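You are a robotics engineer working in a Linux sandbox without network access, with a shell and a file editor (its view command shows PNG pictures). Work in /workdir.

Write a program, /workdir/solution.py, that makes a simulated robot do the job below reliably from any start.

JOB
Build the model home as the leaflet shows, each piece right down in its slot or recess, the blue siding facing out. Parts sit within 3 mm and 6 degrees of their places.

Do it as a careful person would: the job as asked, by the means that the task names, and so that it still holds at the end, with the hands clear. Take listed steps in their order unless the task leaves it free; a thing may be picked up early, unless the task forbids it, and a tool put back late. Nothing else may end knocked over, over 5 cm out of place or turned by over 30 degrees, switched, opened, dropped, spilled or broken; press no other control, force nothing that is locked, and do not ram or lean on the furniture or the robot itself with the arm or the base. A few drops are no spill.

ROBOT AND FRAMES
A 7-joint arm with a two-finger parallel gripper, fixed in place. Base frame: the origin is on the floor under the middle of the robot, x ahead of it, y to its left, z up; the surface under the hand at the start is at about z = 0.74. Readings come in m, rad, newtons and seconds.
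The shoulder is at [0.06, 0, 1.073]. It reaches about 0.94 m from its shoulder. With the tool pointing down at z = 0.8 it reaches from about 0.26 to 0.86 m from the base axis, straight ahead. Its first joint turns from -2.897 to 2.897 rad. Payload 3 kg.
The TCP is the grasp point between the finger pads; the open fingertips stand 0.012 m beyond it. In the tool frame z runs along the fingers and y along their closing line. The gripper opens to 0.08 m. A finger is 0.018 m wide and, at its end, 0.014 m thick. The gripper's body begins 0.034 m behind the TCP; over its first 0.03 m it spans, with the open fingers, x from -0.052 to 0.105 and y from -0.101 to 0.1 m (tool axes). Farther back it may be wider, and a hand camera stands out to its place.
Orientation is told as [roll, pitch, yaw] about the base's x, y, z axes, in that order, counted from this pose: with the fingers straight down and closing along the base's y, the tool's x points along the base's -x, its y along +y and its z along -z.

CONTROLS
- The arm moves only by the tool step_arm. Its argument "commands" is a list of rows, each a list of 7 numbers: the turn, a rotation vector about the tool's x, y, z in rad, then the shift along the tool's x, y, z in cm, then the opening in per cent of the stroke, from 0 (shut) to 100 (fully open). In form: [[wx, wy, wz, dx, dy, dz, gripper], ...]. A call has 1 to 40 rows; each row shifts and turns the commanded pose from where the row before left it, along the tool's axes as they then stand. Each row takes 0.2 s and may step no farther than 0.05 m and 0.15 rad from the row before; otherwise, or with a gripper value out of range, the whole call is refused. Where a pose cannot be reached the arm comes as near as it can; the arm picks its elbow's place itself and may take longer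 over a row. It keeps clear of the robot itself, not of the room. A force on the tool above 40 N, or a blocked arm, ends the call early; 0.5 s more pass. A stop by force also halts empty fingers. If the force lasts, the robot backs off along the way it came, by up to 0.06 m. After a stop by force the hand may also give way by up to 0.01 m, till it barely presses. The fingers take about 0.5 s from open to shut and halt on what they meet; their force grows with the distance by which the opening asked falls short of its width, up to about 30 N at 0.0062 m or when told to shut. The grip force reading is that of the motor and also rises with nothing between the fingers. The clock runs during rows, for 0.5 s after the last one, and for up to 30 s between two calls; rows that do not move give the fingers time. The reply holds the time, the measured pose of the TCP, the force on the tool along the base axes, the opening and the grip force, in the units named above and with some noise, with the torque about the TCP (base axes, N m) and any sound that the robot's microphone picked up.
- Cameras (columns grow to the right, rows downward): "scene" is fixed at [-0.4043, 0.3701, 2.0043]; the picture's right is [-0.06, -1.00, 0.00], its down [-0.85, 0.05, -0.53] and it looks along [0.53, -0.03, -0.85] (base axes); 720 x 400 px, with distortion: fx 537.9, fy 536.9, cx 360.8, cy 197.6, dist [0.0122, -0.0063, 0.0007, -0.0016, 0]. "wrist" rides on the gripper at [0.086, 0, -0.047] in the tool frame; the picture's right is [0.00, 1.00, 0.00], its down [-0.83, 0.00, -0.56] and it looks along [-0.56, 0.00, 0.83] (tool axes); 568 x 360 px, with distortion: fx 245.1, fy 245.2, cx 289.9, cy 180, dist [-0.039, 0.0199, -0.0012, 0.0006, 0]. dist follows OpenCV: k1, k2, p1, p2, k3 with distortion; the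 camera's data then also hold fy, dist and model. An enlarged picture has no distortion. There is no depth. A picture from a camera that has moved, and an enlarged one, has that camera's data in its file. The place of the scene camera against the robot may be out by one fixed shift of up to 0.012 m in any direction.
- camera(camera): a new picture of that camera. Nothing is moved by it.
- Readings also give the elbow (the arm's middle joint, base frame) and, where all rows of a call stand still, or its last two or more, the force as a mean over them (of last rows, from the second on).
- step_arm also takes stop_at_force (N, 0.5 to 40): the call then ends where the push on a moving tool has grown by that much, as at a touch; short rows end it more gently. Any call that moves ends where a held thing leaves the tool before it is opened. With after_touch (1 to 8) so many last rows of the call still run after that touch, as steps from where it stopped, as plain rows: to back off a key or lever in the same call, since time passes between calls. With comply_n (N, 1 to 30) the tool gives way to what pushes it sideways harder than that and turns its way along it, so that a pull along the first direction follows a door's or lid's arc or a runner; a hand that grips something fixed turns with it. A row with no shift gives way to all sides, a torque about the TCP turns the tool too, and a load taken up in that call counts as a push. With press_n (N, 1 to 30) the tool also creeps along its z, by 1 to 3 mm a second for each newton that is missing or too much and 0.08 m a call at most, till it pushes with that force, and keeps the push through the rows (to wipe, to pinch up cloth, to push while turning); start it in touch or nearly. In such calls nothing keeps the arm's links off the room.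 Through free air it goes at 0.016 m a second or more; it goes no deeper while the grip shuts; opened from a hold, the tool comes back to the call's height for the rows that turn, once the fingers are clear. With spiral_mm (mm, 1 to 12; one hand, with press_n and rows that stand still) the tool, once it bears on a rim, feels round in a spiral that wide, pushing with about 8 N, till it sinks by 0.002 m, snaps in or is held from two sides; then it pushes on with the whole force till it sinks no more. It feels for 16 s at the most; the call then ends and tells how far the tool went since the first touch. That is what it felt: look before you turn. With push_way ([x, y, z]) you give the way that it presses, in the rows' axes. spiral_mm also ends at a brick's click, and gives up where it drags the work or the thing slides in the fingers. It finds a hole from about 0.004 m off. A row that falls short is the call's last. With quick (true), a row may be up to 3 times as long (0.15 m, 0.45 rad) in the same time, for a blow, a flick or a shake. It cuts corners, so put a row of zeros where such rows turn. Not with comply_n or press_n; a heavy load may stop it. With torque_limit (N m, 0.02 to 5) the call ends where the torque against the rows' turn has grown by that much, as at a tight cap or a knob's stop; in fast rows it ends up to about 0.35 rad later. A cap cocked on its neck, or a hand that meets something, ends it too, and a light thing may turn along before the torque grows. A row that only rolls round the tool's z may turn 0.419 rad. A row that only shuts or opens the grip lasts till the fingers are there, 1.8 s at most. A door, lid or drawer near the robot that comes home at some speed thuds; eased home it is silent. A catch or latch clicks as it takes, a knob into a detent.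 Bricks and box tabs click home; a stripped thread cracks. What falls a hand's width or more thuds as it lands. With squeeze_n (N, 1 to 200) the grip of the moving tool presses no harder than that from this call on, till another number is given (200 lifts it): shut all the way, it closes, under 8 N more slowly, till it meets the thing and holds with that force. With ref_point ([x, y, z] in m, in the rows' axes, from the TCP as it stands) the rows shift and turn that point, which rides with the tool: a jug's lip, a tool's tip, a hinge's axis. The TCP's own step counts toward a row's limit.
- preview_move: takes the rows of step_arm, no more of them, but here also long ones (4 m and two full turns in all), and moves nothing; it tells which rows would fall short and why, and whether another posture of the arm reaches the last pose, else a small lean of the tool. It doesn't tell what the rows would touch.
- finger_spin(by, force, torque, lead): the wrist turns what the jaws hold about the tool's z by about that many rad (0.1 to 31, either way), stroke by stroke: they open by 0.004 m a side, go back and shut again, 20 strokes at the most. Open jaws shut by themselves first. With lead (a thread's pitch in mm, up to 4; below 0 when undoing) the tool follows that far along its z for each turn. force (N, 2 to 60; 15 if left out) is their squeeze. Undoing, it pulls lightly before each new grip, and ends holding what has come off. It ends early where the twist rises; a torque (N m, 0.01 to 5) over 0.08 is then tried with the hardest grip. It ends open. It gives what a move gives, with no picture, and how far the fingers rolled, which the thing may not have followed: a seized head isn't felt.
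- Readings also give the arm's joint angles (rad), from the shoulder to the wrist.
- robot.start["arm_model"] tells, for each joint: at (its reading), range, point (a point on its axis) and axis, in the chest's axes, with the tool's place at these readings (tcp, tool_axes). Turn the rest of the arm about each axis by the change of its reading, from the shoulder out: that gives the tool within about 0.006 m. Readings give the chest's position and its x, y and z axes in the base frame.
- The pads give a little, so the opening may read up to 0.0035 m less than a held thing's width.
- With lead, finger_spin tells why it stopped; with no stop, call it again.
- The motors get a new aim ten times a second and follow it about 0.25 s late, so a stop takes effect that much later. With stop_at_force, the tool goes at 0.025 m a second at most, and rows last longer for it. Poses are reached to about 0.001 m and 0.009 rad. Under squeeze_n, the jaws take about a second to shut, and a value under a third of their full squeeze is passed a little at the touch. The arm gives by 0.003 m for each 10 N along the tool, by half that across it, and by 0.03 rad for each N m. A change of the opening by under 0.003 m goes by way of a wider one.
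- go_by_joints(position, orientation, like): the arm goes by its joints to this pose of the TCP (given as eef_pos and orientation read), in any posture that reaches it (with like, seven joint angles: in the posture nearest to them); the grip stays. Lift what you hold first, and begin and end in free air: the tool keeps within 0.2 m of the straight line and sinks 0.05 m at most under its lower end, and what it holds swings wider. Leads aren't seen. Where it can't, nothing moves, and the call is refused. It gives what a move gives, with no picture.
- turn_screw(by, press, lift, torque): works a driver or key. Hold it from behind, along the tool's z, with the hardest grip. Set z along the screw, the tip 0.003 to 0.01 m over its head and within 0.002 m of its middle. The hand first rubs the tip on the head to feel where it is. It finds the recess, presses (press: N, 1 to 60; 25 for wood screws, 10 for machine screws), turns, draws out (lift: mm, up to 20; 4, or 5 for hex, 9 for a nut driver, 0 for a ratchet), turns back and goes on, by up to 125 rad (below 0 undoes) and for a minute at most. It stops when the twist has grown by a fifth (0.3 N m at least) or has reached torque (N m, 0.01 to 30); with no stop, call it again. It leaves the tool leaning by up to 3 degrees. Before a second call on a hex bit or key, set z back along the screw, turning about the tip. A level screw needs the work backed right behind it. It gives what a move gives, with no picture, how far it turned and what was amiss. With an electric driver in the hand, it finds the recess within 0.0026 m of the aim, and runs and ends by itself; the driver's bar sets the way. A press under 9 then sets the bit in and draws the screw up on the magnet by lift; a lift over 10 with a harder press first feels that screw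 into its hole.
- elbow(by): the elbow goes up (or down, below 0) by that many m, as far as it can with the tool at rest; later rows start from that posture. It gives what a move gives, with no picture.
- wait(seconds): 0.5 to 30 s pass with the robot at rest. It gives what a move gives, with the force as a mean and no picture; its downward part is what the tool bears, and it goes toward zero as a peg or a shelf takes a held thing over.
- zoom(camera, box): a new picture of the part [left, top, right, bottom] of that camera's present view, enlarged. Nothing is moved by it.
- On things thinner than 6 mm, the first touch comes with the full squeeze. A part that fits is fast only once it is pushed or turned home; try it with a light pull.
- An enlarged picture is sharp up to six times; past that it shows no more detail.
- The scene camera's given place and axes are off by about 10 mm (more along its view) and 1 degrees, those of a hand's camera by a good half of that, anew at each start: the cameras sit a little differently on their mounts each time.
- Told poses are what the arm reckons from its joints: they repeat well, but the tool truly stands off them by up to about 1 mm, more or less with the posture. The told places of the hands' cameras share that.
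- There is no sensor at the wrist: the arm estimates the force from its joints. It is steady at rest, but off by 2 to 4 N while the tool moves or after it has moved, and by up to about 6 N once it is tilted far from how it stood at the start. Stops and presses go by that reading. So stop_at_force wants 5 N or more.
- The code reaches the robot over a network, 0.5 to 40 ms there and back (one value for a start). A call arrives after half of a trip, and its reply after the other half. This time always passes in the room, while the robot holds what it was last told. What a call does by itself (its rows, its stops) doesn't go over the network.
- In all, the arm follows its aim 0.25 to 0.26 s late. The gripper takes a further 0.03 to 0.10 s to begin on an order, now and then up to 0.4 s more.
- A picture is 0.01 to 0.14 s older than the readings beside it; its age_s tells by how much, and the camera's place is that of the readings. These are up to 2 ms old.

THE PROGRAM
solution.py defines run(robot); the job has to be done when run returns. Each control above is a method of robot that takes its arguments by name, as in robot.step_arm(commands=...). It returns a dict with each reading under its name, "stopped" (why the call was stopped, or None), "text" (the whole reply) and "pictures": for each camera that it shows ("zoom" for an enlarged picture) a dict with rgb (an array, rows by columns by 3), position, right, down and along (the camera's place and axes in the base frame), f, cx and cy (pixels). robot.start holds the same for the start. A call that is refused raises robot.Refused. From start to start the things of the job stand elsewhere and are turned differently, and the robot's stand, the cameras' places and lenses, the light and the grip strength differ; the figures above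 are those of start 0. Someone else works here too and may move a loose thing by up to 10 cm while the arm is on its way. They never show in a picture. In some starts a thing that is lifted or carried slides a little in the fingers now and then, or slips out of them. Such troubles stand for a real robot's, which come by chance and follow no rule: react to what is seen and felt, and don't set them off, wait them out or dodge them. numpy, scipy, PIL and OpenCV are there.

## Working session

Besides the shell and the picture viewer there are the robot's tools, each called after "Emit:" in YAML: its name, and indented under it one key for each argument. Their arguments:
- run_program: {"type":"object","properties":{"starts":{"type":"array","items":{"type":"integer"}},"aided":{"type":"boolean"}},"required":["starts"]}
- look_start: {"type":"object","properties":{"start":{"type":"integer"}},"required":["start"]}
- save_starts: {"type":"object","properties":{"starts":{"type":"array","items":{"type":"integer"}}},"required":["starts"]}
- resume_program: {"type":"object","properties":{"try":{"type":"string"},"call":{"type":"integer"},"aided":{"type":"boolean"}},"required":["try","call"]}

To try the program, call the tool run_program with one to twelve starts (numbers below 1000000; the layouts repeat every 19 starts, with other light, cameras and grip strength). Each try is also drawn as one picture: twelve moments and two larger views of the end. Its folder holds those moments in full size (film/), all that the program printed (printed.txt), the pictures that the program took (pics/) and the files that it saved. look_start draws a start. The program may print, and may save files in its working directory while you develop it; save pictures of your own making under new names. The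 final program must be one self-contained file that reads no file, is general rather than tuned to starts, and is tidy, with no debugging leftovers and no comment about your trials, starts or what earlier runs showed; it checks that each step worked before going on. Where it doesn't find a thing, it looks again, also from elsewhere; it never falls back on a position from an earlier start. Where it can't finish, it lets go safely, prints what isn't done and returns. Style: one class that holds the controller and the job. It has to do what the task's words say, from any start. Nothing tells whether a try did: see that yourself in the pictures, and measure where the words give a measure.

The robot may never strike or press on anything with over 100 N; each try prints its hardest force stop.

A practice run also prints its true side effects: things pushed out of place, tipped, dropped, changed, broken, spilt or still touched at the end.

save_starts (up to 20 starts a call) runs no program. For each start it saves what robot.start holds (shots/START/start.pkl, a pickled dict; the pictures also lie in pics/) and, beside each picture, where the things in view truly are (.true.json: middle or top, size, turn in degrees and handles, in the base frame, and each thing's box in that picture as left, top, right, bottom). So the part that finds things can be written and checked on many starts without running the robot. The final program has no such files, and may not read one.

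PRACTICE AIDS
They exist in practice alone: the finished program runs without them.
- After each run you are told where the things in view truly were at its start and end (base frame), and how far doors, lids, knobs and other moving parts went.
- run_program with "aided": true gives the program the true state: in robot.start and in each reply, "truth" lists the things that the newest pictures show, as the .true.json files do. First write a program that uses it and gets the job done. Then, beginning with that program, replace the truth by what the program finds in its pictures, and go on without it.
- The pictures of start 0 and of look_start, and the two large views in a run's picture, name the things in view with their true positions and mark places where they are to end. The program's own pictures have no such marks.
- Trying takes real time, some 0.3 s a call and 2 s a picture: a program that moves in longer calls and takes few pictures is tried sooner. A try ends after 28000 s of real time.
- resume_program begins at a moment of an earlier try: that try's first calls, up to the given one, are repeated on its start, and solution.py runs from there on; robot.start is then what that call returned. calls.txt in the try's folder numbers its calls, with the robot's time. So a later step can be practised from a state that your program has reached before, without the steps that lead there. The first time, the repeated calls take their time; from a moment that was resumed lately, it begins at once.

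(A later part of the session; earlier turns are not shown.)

```bash
cd /workdir; cat dev/src/10_geometry.py dev/src/20_kit.py
```

```text
"""Builds the model home with a seven-joint arm and its wrist camera.

Every piece is described as a few convex solids. The same solids are matched against the pictures,
hide what lies behind them and keep the hand clear. Lengths are in mm, angles in rad, and a pose
is a 4 x 4 matrix in the robot's base frame.
"""
import functools
import itertools
from types import SimpleNamespace as Record

import cv2
import numpy as np
from scipy.ndimage import gaussian_filter1d
from scipy.optimize import least_squares
from scipy.spatial import ConvexHull
from scipy.spatial.transform import Rotation

TABLE = 740.0
SHOULDER = np.array([60.0, 0.0, 1073.0])
UP = np.array([0.0, 0.0, 1.0])


def best_of(choices):
    """The choice whose first item, its merit, is the highest."""
    return max(choices, key=lambda choice: choice[0])


# ---------------------------------------------------------------- poses

def twist(shift=(0, 0, 0), turn=(0, 0, 0)):
    """The pose with this origin, turned by this rotation vector."""
    pose = np.eye(4)
    pose[:3, :3] = cv2.Rodrigues(np.array(turn, float))[0]
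    pose[:3, 3] = shift
    return pose


def at(x=0.0, y=0.0, z=0.0, yaw=0.0):
    return twist((x, y, z), (0, 0, yaw))


def inverse(pose):
    result = np.eye(4)
    result[:3, :3] = pose[:3, :3].T
    result[:3, 3] = -pose[:3, 3] @ pose[:3, :3]
    return result


def apply(pose, points):
    return np.asarray(points, float) @ pose[:3, :3].T + pose[:3, 3]


def turn_of(pose):
    return Rotation.from_matrix(pose[:3, :3]).as_rotvec()


def nudged(pose, frame, step):
    """The pose after a shift and a turn (six numbers) along and about the axes of a frame."""
    return frame @ twist(step[:3], step[3:]) @ inverse(frame) @ pose


def step_to(pose, goal, frame):
    """The shift and turn in a frame that nudge a pose to a goal."""
    change = inverse(frame) @ goal @ inverse(pose) @ frame
    return np.r_[change[:3, 3], turn_of(change)]


def yaw_of(pose):
    return np.arctan2(pose[1, 0], pose[0, 0])


def standing(pose, level=TABLE):
    """The pose set upright at a height."""
    return at(*pose[:2, 3], level, yaw_of(pose))


def swivelled(pose, point, turn):
    """The pose turned about a point by a rotation vector."""
    return nudged(pose, at(*point), (0, 0, 0, *turn))


def apart(points, first, second):
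    """How far the points move at most from one pose to another."""
    return np.linalg.norm(apply(first, points) - apply(second, points), axis=-1).max()


def unit(vectors):
    return vectors / (np.linalg.norm(vectors, axis=-1, keepdims=True) + 1e-12)


def wrap(angle):
    return (angle + np.pi) % (2 * np.pi) - np.pi


def heading(point):
    return np.arctan2(point[1] - SHOULDER[1], point[0] - SHOULDER[0])


def polar(radius, angle, z):
    return np.array([SHOULDER[0] + radius * np.cos(angle), radius * np.sin(angle), z])


def hand_pose(point, yaw, tilt=0.0):
    """Fingers down, the camera looking along the yaw; a positive tilt raises its view."""
    return at(*point, yaw) @ twist(turn=(0, np.pi - tilt, 0))


def yaw_of_hand(tool):
    return np.arctan2(-tool[0, 1], tool[1, 1])


def lattice(reach, step, axes=2):
    """Evenly spaced shifts around zero, within the reach along the first few axes."""
    ticks = step * np.arange(-round(reach / step), round(reach / step) + 1)
    return np.array(list(itertools.product(*[ticks] * axes, *[[0.0]] * (3 - axes))))


# ---------------------------------------------------------------- solids and shapes

def loft(first, second, colour):
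    """The convex solid between two rings of corners."""
    first, second = np.array(first, float), np.array(second, float)
    count = len(first)
    middle = (first.mean(0) + second.mean(0)) / 2
    faces, edges = [first, second], []
    for i in range(count):
        j = (i + 1) % count
        faces.append(np.array([first[i], first[j], second[j], second[i]]))
        edges += [(first[i], first[j], 0, 2 + i), (second[i], second[j], 1, 2 + i),
                  (first[j], second[j], 2 + i, 2 + j)]
    normals = unit(np.array([np.cross(f[1] - f[0], f[2] - f[0]) for f in faces]))
    normals *= np.sign([n @ (f[0] - middle) for n, f in zip(normals, faces)])[:, None]
    planes = np.array([[*n, -n @ f[0]] for n, f in zip(normals, faces)])
    return Record(faces=faces, edges=edges, planes=planes, colour=colour)


def oblong(x0, x1, y0, y1, z):
    return [(x0, y0, z), (x1, y0, z), (x1, y1, z), (x0, y1, z)]


def box(x0, x1, y0, y1, z0, z1, colour=None):
    return loft(oblong(x0, x1, y0, y1, z0), oblong(x0, x1, y0, y1, z1), colour)


def cone(r0, z0, r1, z1, colour=None):
    ring = [(np.cos(a), np.sin(a)) for a in np.arange(16) * np.pi / 8]
    return loft([(r0 * c, r0 * s, z0) for c, s in ring], [(r1 * c, r1 * s, z1) for c, s in ring], colour)


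def patch(x, y, length, width, z, colour):
    """A flat mark on a level face, such as the mouth of a slot."""
    return box(x - length / 2, x + length / 2, y - width / 2, y + width / 2, z, z + 0.02, colour)


def gaps(planes, points):
    """For each point and solid, how far the point lies outside it (below zero: inside)."""
    return (planes[..., :3] @ points.T + planes[..., 3:]).max(1).T


def spread(count):
    return ((np.arange(count) + 0.5) / count)[:, None]


def face_points(face, step):
    if len(face) != 4:
        return (face + face.mean(0)) / 2
    a, b, c, d = face
    u, v = (spread(max(1, round(np.linalg.norm(corner - a) / step))) for corner in (b, d))
    return ((a + (b - a) * u)[None] * (1 - v[:, None]) + (d + (c - d) * u)[None] * v[:, None]).reshape(-1, 3)


def shape(solids, step):
    """Joins solids and samples what can be seen of them: points on edges and on faces."""
    most = max(len(s.planes) for s in solids)
    planes = np.array([np.resize(s.planes, (most, 4)) for s in solids])
    colours = np.array([list(COLOURS).index(s.colour) if s.colour else -1 for s in solids])

    def inside(points):
        gap = gaps(planes, points)
        return np.where(gap.min(1) < 0, gap.argmin(1), -1)

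    edges, skin = [], []
    for solid, colour in zip(solids, colours):
        for start, end, i, j in solid.edges:
            points = start + (end - start) * spread(max(1, round(np.linalg.norm(end - start) / step)))
            way, a, b = unit(end - start), solid.planes[i, :3], solid.planes[j, :3]
            keep, kind = np.zeros(len(points), bool), np.zeros(len(points))
            for one, other in ((a, b), (b, a)):
                inward = unit((one @ other) * one - other)
                bare = inside(points + 0.3 * inward + 0.1 * one) < 0
                level, above = (inside(points - 0.3 * inward + lift * one) for lift in (-0.1, 0.1))
                beside = np.where(above >= 0, above, level)
                differs = (beside >= 0) & (colours[beside] != colour)
                keep |= bare & (differs | (above >= 0) | (level < 0))
                kind = np.maximum(kind, bare * np.where(differs, 2, beside >= 0))
            edges += [[*p, *way, *a, *b, k, colour] for p, k in zip(points[keep], kind[keep])]
        for face, plane in zip(solid.faces, solid.planes):
            points = face_points(face, 1.6 * step)
            skin += [[*p, *plane[:3], colour] for p in points[inside(points + 0.01 * plane[:3]) < 0]]
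    edges, skin = np.array(edges), np.array(skin)
    edges = edges[np.sort(np.unique(np.round(edges[:, :3] + 0.07), axis=0, return_index=True)[1])]
    corners = np.concatenate([face for s in solids for face in s.faces[:2]])
    low, high = corners.min(0), corners.max(0)
    return Record(
        solids=solids, planes=planes, corners=corners, low=low, high=high, middle=(low + high) / 2,
        radius=np.linalg.norm(high - low) / 2, hull=np.concatenate([corners, edges[:, :3], skin[:, :3]]),
        edge=edges[:, :3], way=edges[:, 3:6], sides=edges[:, 6:12].reshape(-1, 2, 3),
        joint=edges[:, 12] == 1, border=edges[:, 12] == 2, edge_colour=edges[:, 13].astype(int),
        skin=skin[:, :3], normal=skin[:, 3:6], skin_colour=skin[:, 6].astype(int))


def thinned(body, most):
    """The same shape with fewer points on it."""
    result = Record(**vars(body))
    for names in (('edge', 'way', 'sides', 'joint', 'border', 'edge_colour'), ('skin', 'normal', 'skin_colour')):
        stride = len(getattr(body, names[0])) // most + 1
        for name in names:
            setattr(result, name, getattr(body, name)[::stride])
    return result


def foot(body):
    """The corners that a body stands on."""
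    return body.corners[body.corners[:, 2] < 0.1]


def lowered(body, pose):
    """The pose raised or lowered till the body's lowest corner is at the height of zero."""
    return at(z=-apply(pose, body.corners)[:, 2].min()) @ pose


def moved(solids, pose):
    return [loft(apply(pose, s.faces[0]), apply(pose, s.faces[1]), s.colour) for s in solids]


def hidden(body, pose, eye, points):
    """Which points the body hides from the eye."""
    back = inverse(pose)
    origin = apply(back, eye)
    rays = apply(back, points) - origin
    length = np.linalg.norm(rays, axis=1)
    toward = body.middle - origin
    along = np.clip(rays @ toward / length ** 2, 0, 1)
    result = np.linalg.norm(rays * along[:, None] - toward, axis=1) < body.radius
    if result.any():
        slope = body.planes[..., :3] @ rays[result].T + 1e-9
        crossing = -(body.planes[..., :3] @ origin + body.planes[..., 3])[..., None] / slope
        enter = np.where(slope < 0, crossing, 0).max(1)
        leave = np.where(slope > 0, crossing, np.inf).min(1)
        result[result] = ((enter < leave) & (enter < 1 - 0.25 / length[result])).any(0)
    return result


def clearance(points, obstacles, limit=60.0):
    """How near the points come to any of the (shape, pose) pairs, up to a limit."""
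    least = limit
    for body, pose in obstacles:
        local = apply(inverse(pose), points)
        local = local[((local > body.low - least) & (local < body.high + least)).all(1)]
        if len(local):
            least = min(least, gaps(body.planes, local).min())
    return least


# ---------------------------------------------------------------- the kit and the hand

# Log red / green, log blue / green and log brightness, all against the table, then their spreads.
COLOURS = dict(
    white=(0.055, -0.05, 0.22, 0.045, 0.045, 0.17), grey=(0.01, 0.01, -0.06, 0.05, 0.05, 0.3),
    cream=(0.1, -0.13, 0.0, 0.06, 0.08, 0.5), water=(-0.21, 0.1, -0.05, 0.08, 0.07, 0.35),
    slate=(-0.04, 0.08, -0.35, 0.035, 0.035, 0.22), blue=(-0.18, 0.13, -0.3, 0.09, 0.07, 0.45),
    teal=(-0.72, 0.05, -0.4, 0.16, 0.07, 0.45), green=(-0.38, -0.53, -0.6, 0.13, 0.11, 0.45),
    orange=(0.57, -0.49, -0.45, 0.11, 0.1, 0.45), wood=(0.3, -0.31, -0.4, 0.065, 0.075, 0.45),
    floor=(0.17, -0.23, -0.05, 0.045, 0.055, 0.25), beech=(0.2, -0.2, -0.47, 0.07, 0.08, 0.3),
    brown=(0.17, -0.15, -0.8, 0.08, 0.11, 0.45), clay=(0.46, -0.16, -0.9, 0.13, 0.08, 0.35),
    worktop=(0.13, -0.12, -0.55, 0.08, 0.1, 0.45), dark=(0.14, -0.13, -1.3, 0.12, 0.13, 0.55))

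FLOOR, LAWN, RACK_TOP, RACK_FLOOR = 28.0, 16.0, 17.0, 7.0
QUARTER = np.pi / 2


def wall(length, tab, outside):
    """A wall on its tab; the face toward -y has the given colour."""
    halves = ((-3, 0, outside), (0, 3, 'cream')) if outside != 'cream' else ((-3, 3, 'cream'),)
    return shape([box(-length / 2, length / 2, y0, y1, 10, 66, colour) for y0, y1, colour in halves]
                 + [box(-tab / 2, tab / 2, -3, 3, 0, 10)], 5 if length > 200 else 4)


SHAPES = {
    'sofa': shape([box(-23, 23, -10, 10, 0, 13.6, 'orange'), box(-23, 23, 4.1, 10, 13.6, 23.7, 'orange'),
                   box(-23, -18.3, -10, 4.1, 13.6, 18.8, 'orange'), box(18.3, 23, -10, 4.1, 13.6, 18.8, 'orange')], 2.5),
    'kitchen counter': shape([box(-33, 33, -8.2, 8.2, 0, 21.2, 'white'), box(-33, 33, -8.2, 8.2, 21.2, 24.1, 'worktop'),
                              box(-33, 33, 5.7, 8.2, 24.1, 32, 'worktop'), box(-9.2, 9.2, -8.2, 3.6, 24.1, 24.3, 'white')], 3),
    'bed': shape([box(-16, 16, -23, 23, 0, 16.3, 'teal'), box(-16, 16, 20, 23, 16.3, 26.3, 'brown'),
                  box(2.5, 13.5, 11.2, 18.8, 16.3, 19.2, 'white'), box(-13.5, -2.5, 11.2, 18.8, 16.3, 19.2, 'white')], 2.5),
    'bathtub': shape([box(-10, -6.9, -19, 19, 0, 19.4, 'white'), box(6.9, 10, -19, 19, 0, 19.4, 'white'),
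                      box(-6.9, 6.9, -19, -15.9, 0, 19.4, 'white'), box(-6.9, 6.9, 15.9, 19, 0, 19.4, 'white'),
                      box(-6.9, 6.9, -15.9, 15.9, 0, 11, 'water')], 2.2),
    'porch': shape([box(-32, 32, -14, 14, 0, 18.3, 'wood'), box(29, 32, -14, 14, 18.3, 36.1, 'white'),
                    box(-32, -29, -14, 14, 18.3, 36.1, 'white')], 3),
    'steps': shape([box(-14, 14, -8, 8, 0, 10.8, 'wood'), box(-14, 14, 0, 8, 10.8, 15.9, 'wood')], 2),
    'tree': shape([cone(10, 0, 10, 20, 'clay'), cone(3.5, 20, 10.7, 29.7, 'green'),
                   cone(10.7, 29.7, 8.1, 43.6, 'green'), cone(8.1, 43.6, 2, 58.2, 'green')], 2.5),
    'roof': shape([loft(*[[(x, -68, 6), (x, 68, 6), (x, 68, 9), (x, 0, 34), (x, -68, 9)] for x in (-69, 69)], 'slate'),
                   box(-50, 50, -6, 6, 31, 45, 'slate'), box(-58, 58, -53, 53, 0, 6)], 5),
    'partition': wall(107, 60, 'cream'),
    'end wall': wall(107, 80, 'blue'),
    'window wall': wall(280, 220, 'blue'),
    'door wall': wall(280, 240, 'blue'),
}

PLOT = shape(
    [box(-158.2, 158.2, -95.4, 95.4, 0, LAWN, 'green'), box(-145, 145, -40, 90, LAWN, FLOOR, 'floor')]
    + [patch(*mouth, FLOOR, 'dark') for mouth in (
        (0, 82, 220.4, 6.3), (0, -32, 240.4, 6.3), (-137, 25, 6.3, 80.4), (137, 25, 6.3, 80.4),
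        (13, 25, 6.3, 60.4), (75, 25, 6.3, 60.4))]
    + [patch(*mouth, FLOOR, 'grey') for mouth in (
        (-90, 66, 67, 17), (-22, 61, 47, 21), (44, 53, 21, 39), (106, 51, 33, 47))]
    + [patch(*mouth, LAWN, 'brown') for mouth in (
        (-45, -56.5, 65, 29), (-45, -82, 29, 17), (-125, -72, 21, 21), (75, -72, 21, 21))], 5)

RACK = shape([box(-145, 145, -85, 85, 0, RACK_TOP, 'beech')], 8)
IN_RACK = [(name, at(x, y, RACK_FLOOR)) for name, x, y in (
    ('door wall', 0, -63), ('window wall', 0, -21), ('partition', -75.3, 21), ('partition', 75.3, 21),
    ('end wall', -75.3, 63), ('end wall', 75.3, 63))]

# The leaflet's order: each piece with its place on the plot, and where a wall comes down clear of its neighbours.
BUILD = [
    ('sofa', at(-22, 61, FLOOR - 4), (0, 0)), ('kitchen counter', at(-90, 66, FLOOR - 4), (0, 0)),
    ('bed', at(106, 51, FLOOR - 4), (0, 0)), ('bathtub', at(44, 53, FLOOR - 4), (0, 0)),
    ('partition', at(13, 25, FLOOR - 10, QUARTER), (6, 0)), ('partition', at(75, 25, FLOOR - 10, QUARTER), (-6, 0)),
    ('window wall', at(0, 82, FLOOR - 10, np.pi), (0, 6)),
    ('end wall', at(-137, 25, FLOOR - 10, -QUARTER), (-6, -4)), ('end wall', at(137, 25, FLOOR - 10, QUARTER), (6, -4)),
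    ('door wall', at(0, -32, FLOOR - 10), (0, -6)),
    ('roof', at(75, 25, FLOOR + 50), (0, 0)),
    ('porch', at(-45, -56.5, LAWN - 6), (0, 0)), ('steps', at(-45, -82, LAWN - 6), (0, 0)),
    ('tree', at(-125, -72, LAWN - 6), (0, 0)), ('tree', at(75, -72, LAWN - 6), (0, 0))]

# How many like turns about the vertical a piece has, and how deep it goes into its place.
LIKE_TURNS = {'bathtub': 2, 'porch': 2, 'roof': 2, 'partition': 2, 'tree': 12}
DEPTHS = {'sofa': 4, 'kitchen counter': 4, 'bed': 4, 'bathtub': 4, 'partition': 10, 'window wall': 10,
          'end wall': 10, 'door wall': 10, 'roof': 6, 'porch': 6, 'steps': 6, 'tree': 6}

# Ways to hold a piece: the hand's yaw on it, the width there, the fingertips' height, shifts along the pads.
WALL_HOLDS = [(0, 6, 46, (0, -12, 12, -16, 16))]
HOLDS = {
    'sofa': [(0, 20, 7, (0,)), (QUARTER, 46, 7, (0,))], 'kitchen counter': [(0, 16.4, 10, (0,)), (QUARTER, 66, 10, (0,))],
    'bed': [(QUARTER, 32, 7, (0,)), (0, 46, 7, (0,))], 'bathtub': [(QUARTER, 20, 7, (0,)), (0, 38, 7, (0,))],
    'partition': WALL_HOLDS, 'window wall': WALL_HOLDS, 'end wall': WALL_HOLDS, 'door wall': WALL_HOLDS,
    'roof': [(0, 12, 35, (0, -15, 15))], 'porch': [(QUARTER, 64, tip, (0, -4)) for tip in (12, 20)] + [(0, 28, 6, (0,))],
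    'steps': [(QUARTER, 28, 7.5, (0, -2, -4)), (0, 16, 3.5, (0,))],
    'tree': [(QUARTER + turn, 21.4, tip, (0,)) for turn in (0, -0.4, 0.4) for tip in (16, 23)]}

WALLS = {name for name, _ in IN_RACK}
SMALL = set(SHAPES) - WALLS - {'roof'}

TABLE_TOP = (shape([box(-2000, 2000, -2000, 2000, -200, 0)], 2000), at(z=TABLE))
LEAFLET_WIDTH, LEAFLET_HEIGHT, LEAFLET_LEAN = 420, 265, 0.57

# In the tool frame: the palm, the motor box, the camera and the stalk that carries it.
PALM = shape([loft(oblong(-19, 19, -101, 101, -34), oblong(-32, 32, -101, 101, -100), None),
              box(-53, -19, -17, 17, -85, -37), box(68, 106, -17, 17, -75, -34), box(19, 68, -17, 17, -85, -50),
              cone(46, -100, 46, -150)], 5)
PALM_ALONE = shape(PALM.solids[:2], 50)


def is_fixture(thing):
    return thing[0] is PLOT or thing[0] is RACK


def assembled(base, parts, step):
    """One shape of a base and the (shape, pose) pairs that stand on it."""
    return shape(base.solids + [solid for body, pose in parts for solid in moved(body.solids, pose)], step)


@functools.lru_cache(maxsize=None)
def fingers(opening, margin=0):
    """Both fingers at an opening in whole mm, grown by a margin on all sides but the inner one."""
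    solids = []
    for side in (-1, 1):
        tip, root = (oblong(-half - margin, half + margin, side * opening / 2, side * (opening / 2 + thick + margin), z)
                     for half, thick, z in ((9, 14, 12 + margin), (11, 27, -34)))
        solids.append(loft(tip, root, None))
    return shape(solids, 3)


@functools.lru_cache(maxsize=None)
def holds(name):
    """The tool poses on an upright piece at which the fingers can hold it, and how much each is shunned."""
    result = []
    tilts = (0, 0.17, -0.17, 0.35, -0.35, 0.5, -0.5, 0.65, -0.65, 0.78, -0.78)
    for (yaw, width, tip, shifts), side, tilt in itertools.product(HOLDS[name], (0, np.pi), tilts):
        for shift in shifts:
            height = tip + 5 * np.cos(tilt) + 9 * abs(np.sin(tilt))
            pose = at(yaw=yaw) @ hand_pose((shift, 0, height), side, tilt) @ at(z=-7)
            if clearance(apply(pose, PALM.hull), [(SHAPES[name], np.eye(4))], 4) >= 4:
                cost = 9 * abs(tilt) + 0.08 * abs(shift) + 0.03 * width
                result.append(Record(pose=pose, width=width, opening=width + 10, cost=cost))
    return result


def lying_holds(body, pose, tilts=(0, 0.25, -0.25, 0.5, -0.5)):
    """Holds on a small piece that has fallen over, across each of its level axes."""
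    result, middle, ground = [], apply(pose, body.middle), apply(pose, body.corners)[:, 2].min()
    for axis, side, tilt, back in itertools.product(range(3), (QUARTER, -QUARTER), tilts, (6, 10, 14, 18)):
        tool = hand_pose(middle, np.arctan2(pose[1, axis], pose[0, axis]) + side, tilt) @ at(z=-back)
        width, tips = (body.high - body.low)[axis], apply(tool, fingers(0).corners)[:, 2].min()
        if abs(pose[2, axis]) < 0.5 and tips > ground + 1.5 and clearance(apply(tool, PALM.hull), [(body, pose)], 4) >= 4:
            cost = 9 * abs(tilt) + 0.4 * back + 5 * (axis == 2) + 15 * abs(pose[2, axis])
            result.append(Record(pose=inverse(pose) @ tool, width=width, opening=min(width + 22, 80), cost=cost))
    return result


@functools.lru_cache(maxsize=None)
def resting_poses(name):
    """How a piece can rest about the origin: upright first and, if it is small, on each side and on its top."""
    body, result = SHAPES[name], [np.eye(4)]
    facets = ConvexHull(body.corners).equations
    for way in ((0, 1, 0), (0, -1, 0), (1, 0, 0), (-1, 0, 0), (0, 0, 1)) if name in SMALL else ():
        normal = facets[np.argmax(facets[:, :3] @ way / -(facets @ (*body.middle, 1))), :3]
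        turn = unit(np.cross(UP, normal) + (1e-6, 0, 0)) * np.arccos(np.clip(-normal[2], -1, 1))
        result.append(lowered(body, twist(turn=turn) @ at(*-body.middle)))
    return result


@functools.lru_cache(maxsize=None)
def tipping(name, side):
    """How to tip a lying piece toward upright: a hold from a low slant, and the leaning pose to let it go in."""
    body, lying, ways = SHAPES[name], resting_poses(name)[side], []
    for hold, dip in itertools.product(lying_holds(body, lying, (-0.7, -0.76, -0.82)), (0.4, 0.46, 0.52, 0.58)):
        tool = lying @ hold.pose
        leaning = lowered(body, hand_pose(tool[:3, 3], yaw_of_hand(tool), dip) @ inverse(hold.pose))
        palm, tips = (min(apply(pose @ hold.pose, part.corners)[:, 2].min() for pose in (lying, leaning))
                      for part in (PALM, fingers(0)))
        if leaning[2, 2] > lying[2, 2] + 0.6 and palm > 4.5 and tips > 1.5:
            turned = np.linalg.norm(turn_of(leaning @ inverse(lying)))
            ways.append((30 * turned + 0.1 * hold.width - hold.cost, hold, leaning))
    return best_of(ways)[1:]
```

```bash
cd /workdir; cat dev/src/30_vision.py dev/src/40_arm.py
```

```text
# ---------------------------------------------------------------- matching shapes to pictures

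BINS = 8
CHART_REACH, CHART_CELL = 1100, 5
STILL = np.zeros((1, 3))


def log_colours(rgb):
    """Log red / green, log blue / green and log brightness of each pixel."""
    r, g, b = np.moveaxis(np.log(np.float32(rgb) + 10), -1, 0)
    return np.stack([r - g, b - g, (r + g + b) / 3], -1)


def table_tones(views):
    """The log colours of the pale, nearly grey pixels, which are mostly table."""
    tones = np.concatenate([log_colours(view.rgb[::6, ::6]).reshape(-1, 3) for view in views])
    return tones[(tones[:, 2] > 4.7) & (abs(tones[:, 0] + 0.08) < 0.17) & (abs(tones[:, 1] - 0.06) < 0.14)]


def exposure(view):
    """The table's log colour in this view; its brightness is held below where white burns out."""
    tones = table_tones([view])
    brightness = np.median(tones[:, 2]) if len(tones) > 1000 else view.white[2]
    return np.float32([*view.white[:2], min(brightness, 5.36)])


def project(view, points):
    local = apply(inverse(view.camera), points)
    return view.centre + view.focal * local[..., :2] / np.maximum(local[..., 2:], 1)


def in_frame(view, pixels, margin=4):
    return ((pixels > margin) & (pixels < np.array(view.rgb.shape[1::-1]) - 1 - margin)).all(-1)


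def scale(view, point):
    """Pixels to the mm at a point."""
    return view.focal / max(apply(inverse(view.camera), point)[2], 20)


def evidence(view, level):
    """Maps of edges in each direction and of each colour, halved in size with each level."""
    if level not in view.maps:
        if level:
            finer = evidence(view, level - 1)
            maps = [cv2.pyrDown(cv2.dilate(m, np.ones((3, 3))) if i < BINS else m) for i, m in enumerate(finer)]
        else:
            smooth = cv2.GaussianBlur(view.image, (0, 0), 1.0)
            dx, dy = (cv2.Sobel(smooth, cv2.CV_32F, *order, scale=1 / 8) for order in ((1, 0), (0, 1)))
            across = [np.linalg.norm(dx * float(np.cos(a)) + dy * float(np.sin(a)), axis=2)
                      for a in np.arange(BINS) * np.pi / BINS]
            edges = [np.maximum(across[i] - across[i - BINS // 2] - 0.008, 0) for i in range(BINS)]
            tone = log_colours(cv2.GaussianBlur(view.rgb, (0, 0), 0.8)) - exposure(view)
            colours = [1 / (1 + (((tone - np.float32(c[:3])) / np.float32(c[3:])) ** 2).sum(2) / 4) ** 2
                       for c in COLOURS.values()]
            maps = [255 * m for m in [e / (e + 0.03) for e in edges] + colours]
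        view.maps[level] = np.array(maps).astype(np.uint8)
    return view.maps[level]


def edge_bins(normals):
    return np.round(np.arctan2(normals[:, 1], normals[:, 0]) * BINS / np.pi).astype(int) % BINS


def in_sight(view, points, screens):
    seen = in_frame(view, project(view, points))
    for body, pose in view.screens + screens:
        seen[seen] = ~hidden(body, pose, view.camera[:3, 3], points[seen])
    return seen


def visible_edges(body, pose, view, screens):
    """The edge points that the view shows, with their pixels, outward normals and weights."""
    facing = np.einsum('nsk,nk->ns', body.sides, apply(inverse(pose), view.camera[:3, 3]) - body.edge) > 0
    outline = (facing.sum(1) == 1) & ~body.joint & ~body.border
    sharp = (body.sides[:, 0] * body.sides[:, 1]).sum(1) < 0.8
    index = np.flatnonzero(facing.any(1) & (outline | body.border | (sharp & (body.edge_colour >= 0))))
    index = index[in_sight(view, apply(pose, body.edge[index]), [(body, pose)] + screens)]
    points = apply(pose, body.edge[index])
    pixels = project(view, points)
    tangent = unit(project(view, points + 0.1 * body.way[index] @ pose[:3, :3].T) - pixels)
    normals = tangent[:, ::-1] * (-1, 1)
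    outward = project(view, points + 0.1 * body.sides[index].sum(1) @ pose[:3, :3].T) - pixels
    normals *= np.where((normals * outward).sum(1) < 0, -1, 1)[:, None]
    return Record(points=points, pixels=pixels, normals=normals, outline=outline[index], colour=body.edge_colour[index],
                  weights=np.where(outline[index] | body.border[index], 1.0, 0.4))


def probes(body, pose, view, screens, margin):
    """Where the view should show what: rows of a point, a map of evidence and a weight."""
    eye = view.camera[:3, 3]
    edges = visible_edges(body, pose, view, screens)
    skin, normals = apply(pose, body.skin), body.normal @ pose[:3, :3].T
    weights = (unit(eye - skin) * normals).sum(1) * (0.6 + 0.4 * normals[:, 2])
    shown = (weights > 0.05) & (body.skin_colour >= 0)
    shown[shown] = in_sight(view, skin[shown], [(body, pose)] + screens)
    rim = edges.outline & (edges.colour >= 0)
    around = edges.points[rim] + margin * edges.normals[rim] @ view.camera[:3, :2].T
    free = ~hidden(body, pose, eye, eye + 2 * (around - eye))
    return [np.c_[edges.points, edge_bins(edges.normals), edges.weights],
            np.c_[skin[shown], BINS + body.skin_colour[shown], weights[shown]],
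            np.c_[around[free], BINS + edges.colour[rim][free], np.ones(free.sum())]]


def rate(body, pose, views, screens, shifts, blur):
    """How well the body matches the views at each shift of the pose, about 0 to 1.

    Edges and colours should be where the body has them, and its colours should end at its outline.
    """
    sums, weights = np.zeros((3, len(shifts))), np.zeros(3)
    for view in views:
        level = int(np.clip(np.round(np.log2(blur * scale(view, apply(pose, body.middle)))), 0, 4))
        maps = evidence(view, level)
        back = inverse(view.camera)
        offsets = np.float32(shifts @ back[:3, :3].T)[:, None]
        for kind, rows in enumerate(probes(body, pose, view, screens, 1.5 + blur)):
            x, y, z = (np.float32(apply(back, rows[:, :3]))[:, k] + offsets[..., k] for k in range(3))
            zoom = float(view.focal / 2 ** level) / z
            u, v = (np.clip(c * zoom + float(mid / 2 ** level + 0.5), 0, size - 1).astype(np.int32)
                    for c, mid, size in zip((x, y), view.centre, maps.shape[:0:-1]))
            found = maps.ravel()[(rows[:, 3].astype(np.int32) * maps.shape[1] + v) * maps.shape[2] + u]
            sums[kind] += found @ np.float32(rows[:, 4] / 255)
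            weights[kind] += rows[:, 4].sum()
    enough = 0.12 * np.array([len(body.edge), 0.5 * len(body.skin), 0.4 * len(body.edge)])
    return np.array([0.8, 0.4, -0.3]) @ (sums / np.maximum(weights, enough)[:, None])


def climb(body, pose, views, screens, blur, finest, axes=2, pivots=(UP,)):
    """Improves a pose by ever finer shifts along the first few axes and turns about the pivots."""
    body = thinned(body, 600)
    while True:
        shifts = lattice(2 * blur, blur / 1.5, axes)
        for pivot in pivots:
            trials = [swivelled(pose, apply(pose, body.middle), pivot * k * blur / body.radius) for k in (0, -1, 1, -2, 2)]
            scores = np.array([rate(body, trial, views, screens, shifts, blur) for trial in trials])
            best, shift = np.unravel_index(scores.argmax(), scores.shape)
            pose = at(*shifts[shift]) @ trials[best]
        if blur <= finest:
            return pose
        blur = max(blur / 2, finest)


def clearest(body, pose, views, count):
    """The few views that show the body nearest to their middle; those that show it whole if there are any."""
    middle, corners = apply(pose, body.middle), apply(pose, body.corners)
    seeing = [view for view in views if in_sight(view, middle[None], [])[0]]
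    whole = [view for view in seeing if in_frame(view, project(view, corners), 0).all()]
    return sorted(whole or seeing, key=lambda view: abs(project(view, middle) / view.rgb.shape[1::-1] - 0.5).max())[:count]


def promise(body, spots, views):
    """For each spot, how much the edges and colours around it suggest the body, however it is turned."""
    colours, counts = np.unique(body.skin_colour[(body.normal[:, 2] > 0.5) & (body.skin_colour >= 0)], return_counts=True)
    result = np.zeros(len(spots))
    for view in views:
        pixels = project(view, spots + body.middle[2] * UP)
        seen = in_frame(view, pixels)
        if seen.any():
            maps = np.float32(evidence(view, 2)) / 255
            blur = 0.1 * body.radius * scale(view, spots[seen].mean(0))
            u, v = (pixels[seen] / 4).astype(int).T
            edges, *tints = (cv2.GaussianBlur(m, (0, 0), blur)[v, u] for m in [maps[:BINS].mean(0), *maps[BINS + colours]])
            tint = np.exp(np.average(np.log(np.array(tints) + 0.1), axis=0, weights=np.sqrt(counts)))
            pale = np.uint8(log_colours(view.rgb[::4, ::4])[..., 2] > view.white[2] - 0.6)
            table = cv2.morphologyEx(pale, cv2.MORPH_CLOSE, np.ones((int(7 * blur) | 1,) * 2))[v, u]
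            result[seen] = np.maximum(result[seen], np.minimum(edges, 0.45) * tint * (0.2 + table))
    return result


def chart_table(views):
    """Two charts on a grid: where the table top is, and how far each cell is from anything not bare table."""
    grid = lattice(CHART_REACH, CHART_CELL) + TABLE * UP
    bare, nearest = np.zeros(len(grid), np.uint8), np.ones(len(grid))
    for view in views:
        pixels = project(view, grid)
        off_middle = abs(pixels / view.rgb.shape[1::-1] - 0.5).max(1)
        better = in_sight(view, grid, []) & (off_middle < nearest)
        u, v = pixels[better].astype(int).T
        tone = log_colours(cv2.blur(view.rgb, (3, 3))[v, u]) - exposure(view)
        bare[better], nearest[better] = (abs(tone[:, :2]).max(1) < 0.1) & (tone[:, 2] > -0.6), off_middle[better]
    bare = cv2.morphologyEx(bare.reshape(round(len(grid) ** 0.5), -1), cv2.MORPH_OPEN, np.ones((3, 3)))
    outline = max(cv2.findContours(bare, cv2.RETR_EXTERNAL, cv2.CHAIN_APPROX_SIMPLE)[0], key=cv2.contourArea)
    top = cv2.fillConvexPoly(np.zeros_like(bare), cv2.convexHull(outline), 1)
    return top > 0, CHART_CELL * cv2.distanceTransform(bare * top, cv2.DIST_L2, 5)


def charted(chart, points):
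    cells = np.round((points[:, :2] + CHART_REACH) / CHART_CELL).astype(int)
    return chart[tuple(np.clip(cells, 0, len(chart) - 1).T)]


def search(body, poses, views, screens, spots):
    """Tries the poses (given about the origin) at the most promising spots; the best matches first."""
    blur = grain(body)
    spots = spots[np.argsort(-promise(body, spots, views))[:int(50000 / blur ** 2)]]
    blocks = np.round(spots / 100) @ (1, 1000, 0)
    sketch, hits = thinned(body, 250), []
    for block in np.unique(blocks):
        group = spots[blocks == block]
        centre = group.mean(0)
        near = clearest(body, at(*centre), views, 2 if body.radius > 120 else 1)
        for pose in poses if near else ():
            scores = rate(sketch, at(*centre) @ pose, near, screens, group - centre, blur)
            hits.append((scores.max(), at(*group[scores.argmax()]) @ pose))
    found = []
    for _, pose in sorted(hits, key=lambda hit: -hit[0]):
        if len(found) < 16 and all(apart(body.corners, pose, other) > 5 * blur for other in found):
            found.append(pose)
    matches = []
    for pose in found:
        near = clearest(body, pose, views, 2)
        climbed = [climb(body, pose, [view], screens, blur, 1.0) for view in near]
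        tries = [(rate(body, pose, [view], screens, STILL, 1.0)[0], pose) for pose, view in zip(climbed, near)]
        if tries:
            shown = max(in_frame(view, project(view, apply(pose, body.corners)), 0).mean() for view in near)
            score, pose = best_of(tries)
            matches.append((score * (0.6 + 0.4 * shown), pose))
    return sorted(matches, key=lambda match: -match[0])


def grain(body):
    """The coarsest detail at which the body can still be told."""
    return float(np.clip(body.radius / 10, 2.5, 9))


def turns(body, like=1):
    """Turns about the vertical, closely enough spaced for a search of a body with so many like turns."""
    span = 2 * np.pi / like
    count = max(1, round(span * max(3.5, body.radius / 15)))
    return [at(yaw=span * k / count) for k in range(count)]


def attitudes(name, fallen):
    """The turns to try in a search for a piece: upright, and if it may have fallen also on its other sides."""
    body = SHAPES[name]
    lying = [turn @ pose for pose in resting_poses(name)[1:] for turn in turns(body)]
    return turns(body, LIKE_TURNS.get(name, 1)) + (lying if fallen else [])


def edge_offsets(view, pixels, normals, reach):
    """The way along each normal to the likeliest edge in the picture, and how far that edge rises above the grain."""
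    ticks = np.arange(-reach - 3, reach + 3.01, 0.5)
    profile = 0
    for side in (-2, -1, 0, 1, 2):
        spots = np.float32((pixels + side * normals[:, ::-1] * (1, -1))[:, None] + ticks[:, None] * normals[:, None])
        profile += cv2.remap(view.image, spots[..., 0], spots[..., 1], cv2.INTER_LINEAR,
                             borderMode=cv2.BORDER_REPLICATE) / 5
    slope = 2 * np.linalg.norm(gaussian_filter1d(profile, 1.6, axis=1, order=1), axis=2)
    peaks = (slope >= np.roll(slope, 1, 1)) & (slope > np.roll(slope, -1, 1)) & (abs(ticks) <= reach)
    merit = peaks * np.sqrt(slope) * np.exp(-0.5 * (ticks / (0.6 * reach)) ** 2)
    best, rows = np.clip(merit.argmax(1), 1, len(ticks) - 2), np.arange(len(slope))
    before, top, after = (slope[rows, best + k] for k in (-1, 0, 1))
    between = np.clip(0.5 * (before - after) / np.minimum(before - 2 * top + after, -1e-9), -1, 1)
    return ticks[best] + 0.5 * between, np.maximum(top - 2 * np.percentile(slope, 25), 0) * (merit.max(1) > 0)


def edge_terms(body, pose, view, screens, reach):
    """Measures the body's edges: for each, the direction in space that it pins down and its miss in mm."""
    edges = visible_edges(body, pose, view, screens)
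    if not len(edges.points):
        return np.zeros((0, 3)), np.zeros((0, 3)), np.zeros(0), np.zeros(0)
    depth = apply(inverse(view.camera), edges.points)[:, 2]
    offsets, strength = edge_offsets(view, edges.pixels, edges.normals, max(2.5, reach * view.focal / np.median(depth)))
    slant = -((edges.pixels - view.centre) * edges.normals).sum(1) / view.focal
    pins = np.c_[edges.normals, slant] @ view.camera[:3, :3].T
    return edges.points, pins, offsets * depth / view.focal, edges.weights * strength ** 2 / (strength ** 2 + 0.02 ** 2)


def levers(frame, points, pins):
    """How far each edge moves along its pin for a shift and a turn in the frame."""
    return np.c_[pins @ frame[:3, :3], np.cross(points - frame[:3, 3], pins) @ frame[:3, :3]]


def robust_step(slopes, misses, weights, reach, play, done):
    """One least-squares step that discounts stray edges and stays near the starting guess."""
    prior = 1 / np.square(play)
    step = np.zeros(len(play))
    for _ in range(4):
        trust = weights / (1 + ((misses - slopes @ step) / (0.3 * reach)) ** 2) ** 2
        trust *= min(1, 60 / (weights.sum() + 1e-9)) / 0.3 ** 2
        step = np.linalg.solve(slopes.T * trust @ slopes + np.diag(prior), slopes.T * trust @ misses - prior * done)
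    return step


def fit(body, pose, views, screens, play, axes=None, reaches=(2.5, 1.8, 1.2, 0.9, 0.9)):
    """Lays the body's edges on those of the pictures; play is the doubt in each shift and turn."""
    frame = at(*apply(pose, body.middle))
    if axes is not None:
        frame[:3, :3] = axes[:3, :3]
    done = np.zeros(6)
    for reach in reaches:
        now = nudged(pose, frame, done)
        points, pins, misses, weights = map(np.concatenate, zip(*(edge_terms(body, now, v, screens, reach) for v in views)))
        done += robust_step(levers(frame, points, pins), misses, weights, reach, play, done)
    return nudged(pose, frame, done)


def support(body, pose, views, screens, within=0.7, least=None):
    """The share of the body's visible edges that the pictures show within so many mm.

    Where fewer edge points than the least are in sight, the share is counted against that number.
    """
    met = count = 0
    for view in views:
        misses, weights = edge_terms(body, pose, view, screens, 2 * within)[2:]
        met += weights[abs(misses) < within].sum()
        count += visible_edges(body, pose, view, screens).weights.sum()
    return met / max(count, least or 0.05 * len(body.edge))


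def likeness(body, pose, views, screens):
    """How surely all the views show the body in a pose: about 0.5 by chance, and up to 2."""
    return rate(body, pose, views, screens, STILL, 0.7)[0] + min(support(body, pose, [v], screens, 0.9) for v in views)


def trace(body, pose, view, screens):
    """The edges of a held body that would show a slide, just where the view has them, in the tool's frame."""
    edges = visible_edges(body, pose, view, screens)
    if not len(edges.points):
        return np.zeros((0, 3)), np.zeros((0, 2))
    size = apply(inverse(view.camera), edges.points)[:, 2] / view.focal
    offsets, strength = edge_offsets(view, edges.pixels, edges.normals, 1.2 / np.median(size))
    points = edges.points + (offsets * size)[:, None] * (edges.normals @ view.camera[:3, :2].T)
    telling = (strength > 0.02) & (abs(edges.normals[:, 1]) > 0.35)
    return apply(inverse(view.tool), points[telling]), edges.normals[telling]


def slide_since(traced, view, screens):
    """How far the traced edges have clearly sunk in a later view."""
    seen = in_sight(view, apply(view.tool, traced[0]), screens)
    points, normals = apply(view.tool, traced[0][seen]), traced[1][seen]
    weights, drops = abs(normals[:, 1]), np.arange(-0.5, 14, 0.1)
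    if weights.sum() < 12:
        return 0.0
    pixels = project(view, points - drops[:, None, None] * UP)
    u, v = np.moveaxis(np.clip(pixels + 0.5, 0, np.array(view.rgb.shape[1::-1]) - 1).astype(int), -1, 0)
    scores = evidence(view, 0)[edge_bins(normals), v, u] @ weights / weights.sum() / 255
    return drops[scores.argmax()] if scores.max() > max(0.45, scores[drops < 0.55].max() + 0.28) else 0.0


def calibrate(views, plot):
    """The wrist camera's offset from its told place, and the plot's pose, that explain all the views."""
    marks = []
    for view in views:
        pose = climb(PLOT, plot, [view], [], 10, 1, axes=3)
        pose = fit(PLOT, pose, [view], [], (5, 5, 5, 0.02, 0.02, 0.02), reaches=(1.8, 1.5, 1.2, 0.9, 0.9))
        if support(PLOT, pose, [view], []) > 0.67:
            points = visible_edges(PLOT, pose, view, []).points[::8]
            marks.append((view, apply(inverse(pose), points), project(view, points)))
    play = np.array([10, 10, 20, 0.015, 0.015, 0.015, 30, 30, 0.01, 0.001, 0.001, 0.1])

    def unpack(x):
        step = x * play
        return twist(step[:3], step[3:6]), nudged(plot, at(*plot[:3, 3]), step[6:])

    def misses(x):
        mount, pose = unpack(x)
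        result = [x]
        for view, points, pixels in marks:
            view.camera = view.told @ mount
            result.append((project(view, apply(pose, points)) - pixels).ravel() * 8 / np.sqrt(len(points)))
        return np.concatenate(result)

    return (*unpack(least_squares(misses, np.zeros(12), loss='soft_l1').x), len(marks))


def triangulate(first, second):
    """Points in space for the features that two views share."""
    sift = cv2.SIFT_create(contrastThreshold=0.02)
    rays, marks = [], []
    for view in (first, second):
        keys, descriptors = sift.detectAndCompute(cv2.cvtColor(view.rgb, cv2.COLOR_RGB2GRAY), None)
        if len(keys) < 10:
            return np.zeros((0, 3))
        pixels = (np.array([key.pt for key in keys]) - view.centre) / view.focal
        rays.append(unit(np.c_[pixels, np.ones(len(keys))] @ view.camera[:3, :3].T))
        marks.append(descriptors)
    pairs = np.array([(best.queryIdx, best.trainIdx) for best, other in cv2.BFMatcher().knnMatch(*marks, k=2)
                      if best.distance < 0.8 * other.distance], int).reshape(-1, 2)
    a, b = rays[0][pairs[:, 0]], rays[1][pairs[:, 1]]
    base, across = second.camera[:3, 3] - first.camera[:3, 3], np.cross(a, b)
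    distance = (np.cross(base, b) * across).sum(1) / ((across ** 2).sum(1) + 1e-12)
    meet = (abs(unit(across) @ base) < 3) & (distance > 150)
    return first.camera[:3, 3] + a[meet] * distance[meet, None]


def leaning_board(points, facing):
    """The leaflet's stand as an obstacle, from points on its sheet; None if there are too few."""
    points = points[(points[:, 2] > TABLE + 20) & (points[:, 2] < TABLE + LEAFLET_HEIGHT)]
    best = None
    for yaw in facing - QUARTER + np.arange(-0.9, 0.9, 0.01):
        x, y, z = apply(inverse(at(z=TABLE, yaw=yaw)), points).T
        base = y - LEAFLET_LEAN * z
        near = abs(base[:, None] - base) < 4
        if len(near) and (best is None or near.sum(1).max() > len(best[1])):
            on_sheet = near[near.sum(1).argmax()]
            best = yaw, x[on_sheet], base[on_sheet].mean()
    if best is None or len(best[1]) < 25:
        return None
    yaw, across, base = best
    left, right = np.percentile(across, (2, 98))
    spare = max(LEAFLET_WIDTH - (right - left), 15)
    back = LEAFLET_LEAN * LEAFLET_HEIGHT
    outline = ((0, 0), (back, LEAFLET_HEIGHT), (back + 30, LEAFLET_HEIGHT), (back + 60, 0))
    ends = [[(x, y, z) for y, z in outline] for x in (left - spare, right + spare)]
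    return shape([loft(*ends, None)], 100), at(z=TABLE, yaw=yaw) @ at(0, base)


# ---------------------------------------------------------------- the arm's kinematics

def arm_from(start):
    """The arm as its joints' axes, points and ranges at one set of readings."""
    model = start['arm_model']
    chest = twist(1000 * np.array(start['chest position']))
    tool = twist(1000 * np.array(model['tcp']))
    tool[:3, :3] = Rotation.from_matrix(np.array(model['tool_axes']).T).as_matrix()
    return Record(at=np.array(model['at']), range=np.array(model['range']), axes=unit(np.array(model['axis'])),
                  points=apply(chest, 1000 * np.array(model['point'])), tool=chest @ tool)


def forward(arm, joints):
    """The tool's pose, and a point on each joint's axis with that axis."""
    pose, points, axes = np.eye(4), [], []
    for point, axis, angle in zip(arm.points, arm.axes, joints - arm.at):
        points.append(apply(pose, point))
        axes.append(pose[:3, :3] @ axis)
        turn = twist(turn=axis * angle)
        turn[:3, 3] = point - turn[:3, :3] @ point
        pose = pose @ turn
    return pose @ arm.tool, np.array(points), np.array(axes)


def settle(arm, tool, joints):
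    """Joint angles for a tool pose, found from given ones with the third joint kept; None if there are none."""
    joints = np.array(joints, float)
    for _ in range(20):
        pose, points, axes = forward(arm, joints)
        miss = np.r_[(tool - pose)[:3, 3] / 400, turn_of(tool @ inverse(pose))]
        if abs(miss).max() < 2e-4:
            low = arm.range[6].mean() - np.pi
            joints[6] = (joints[6] - low) % (2 * np.pi) + low
            margin = np.minimum(joints - arm.range[:, 0], arm.range[:, 1] - joints)
            return joints if margin.min() > 0.08 and joints[3] > 0.62 and abs(joints[4]) < 2 else None
        slopes = np.c_[np.cross(axes, pose[:3, 3] - points) / 400, axes]
        slopes[2] = 0
        step = slopes @ np.linalg.solve(slopes.T @ slopes + 1e-4 * np.eye(6), miss)
        joints += step / max(1, 2 * abs(step).max())
    return None


def posture(arm, tool):
    """A posture for a tool pose with the elbow up, or swung aside as little as will do; None if there is none."""
    if np.linalg.norm(apply(tool, (0, 0, -207)) - SHOULDER) > 810:
        return None
    angle = heading(tool[:3, 3])
    roll = angle - yaw_of_hand(tool)
    for swing in (0, 0.4, -0.4, 0.8, -0.8):
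        joints = settle(arm, tool, [angle - 0.7 * swing, 0.3, swing, 1.9, 0, 1.0, roll])
        if joints is not None:
            return joints
    return None


def stepping(stops, most):
    """Postures that pass through the stops, with steps of at most so much in each joint."""
    result = stops[:1]
    for first, last in zip(stops, stops[1:]):
        result += list(np.linspace(first, last, int((abs(last - first) / most).max()) + 2)[1:])
    return result


def link_points(arm, joints):
    """Points along the middle of the forearm and wrist."""
    tool, points, _ = forward(arm, joints)
    ends = [points[3], points[4], apply(tool, (0, 0, -210)), apply(tool, (0, 0, -170))]
    return np.concatenate([a + (b - a) * np.linspace(0, 1, 6)[:, None] for a, b in zip(ends, ends[1:])])
```

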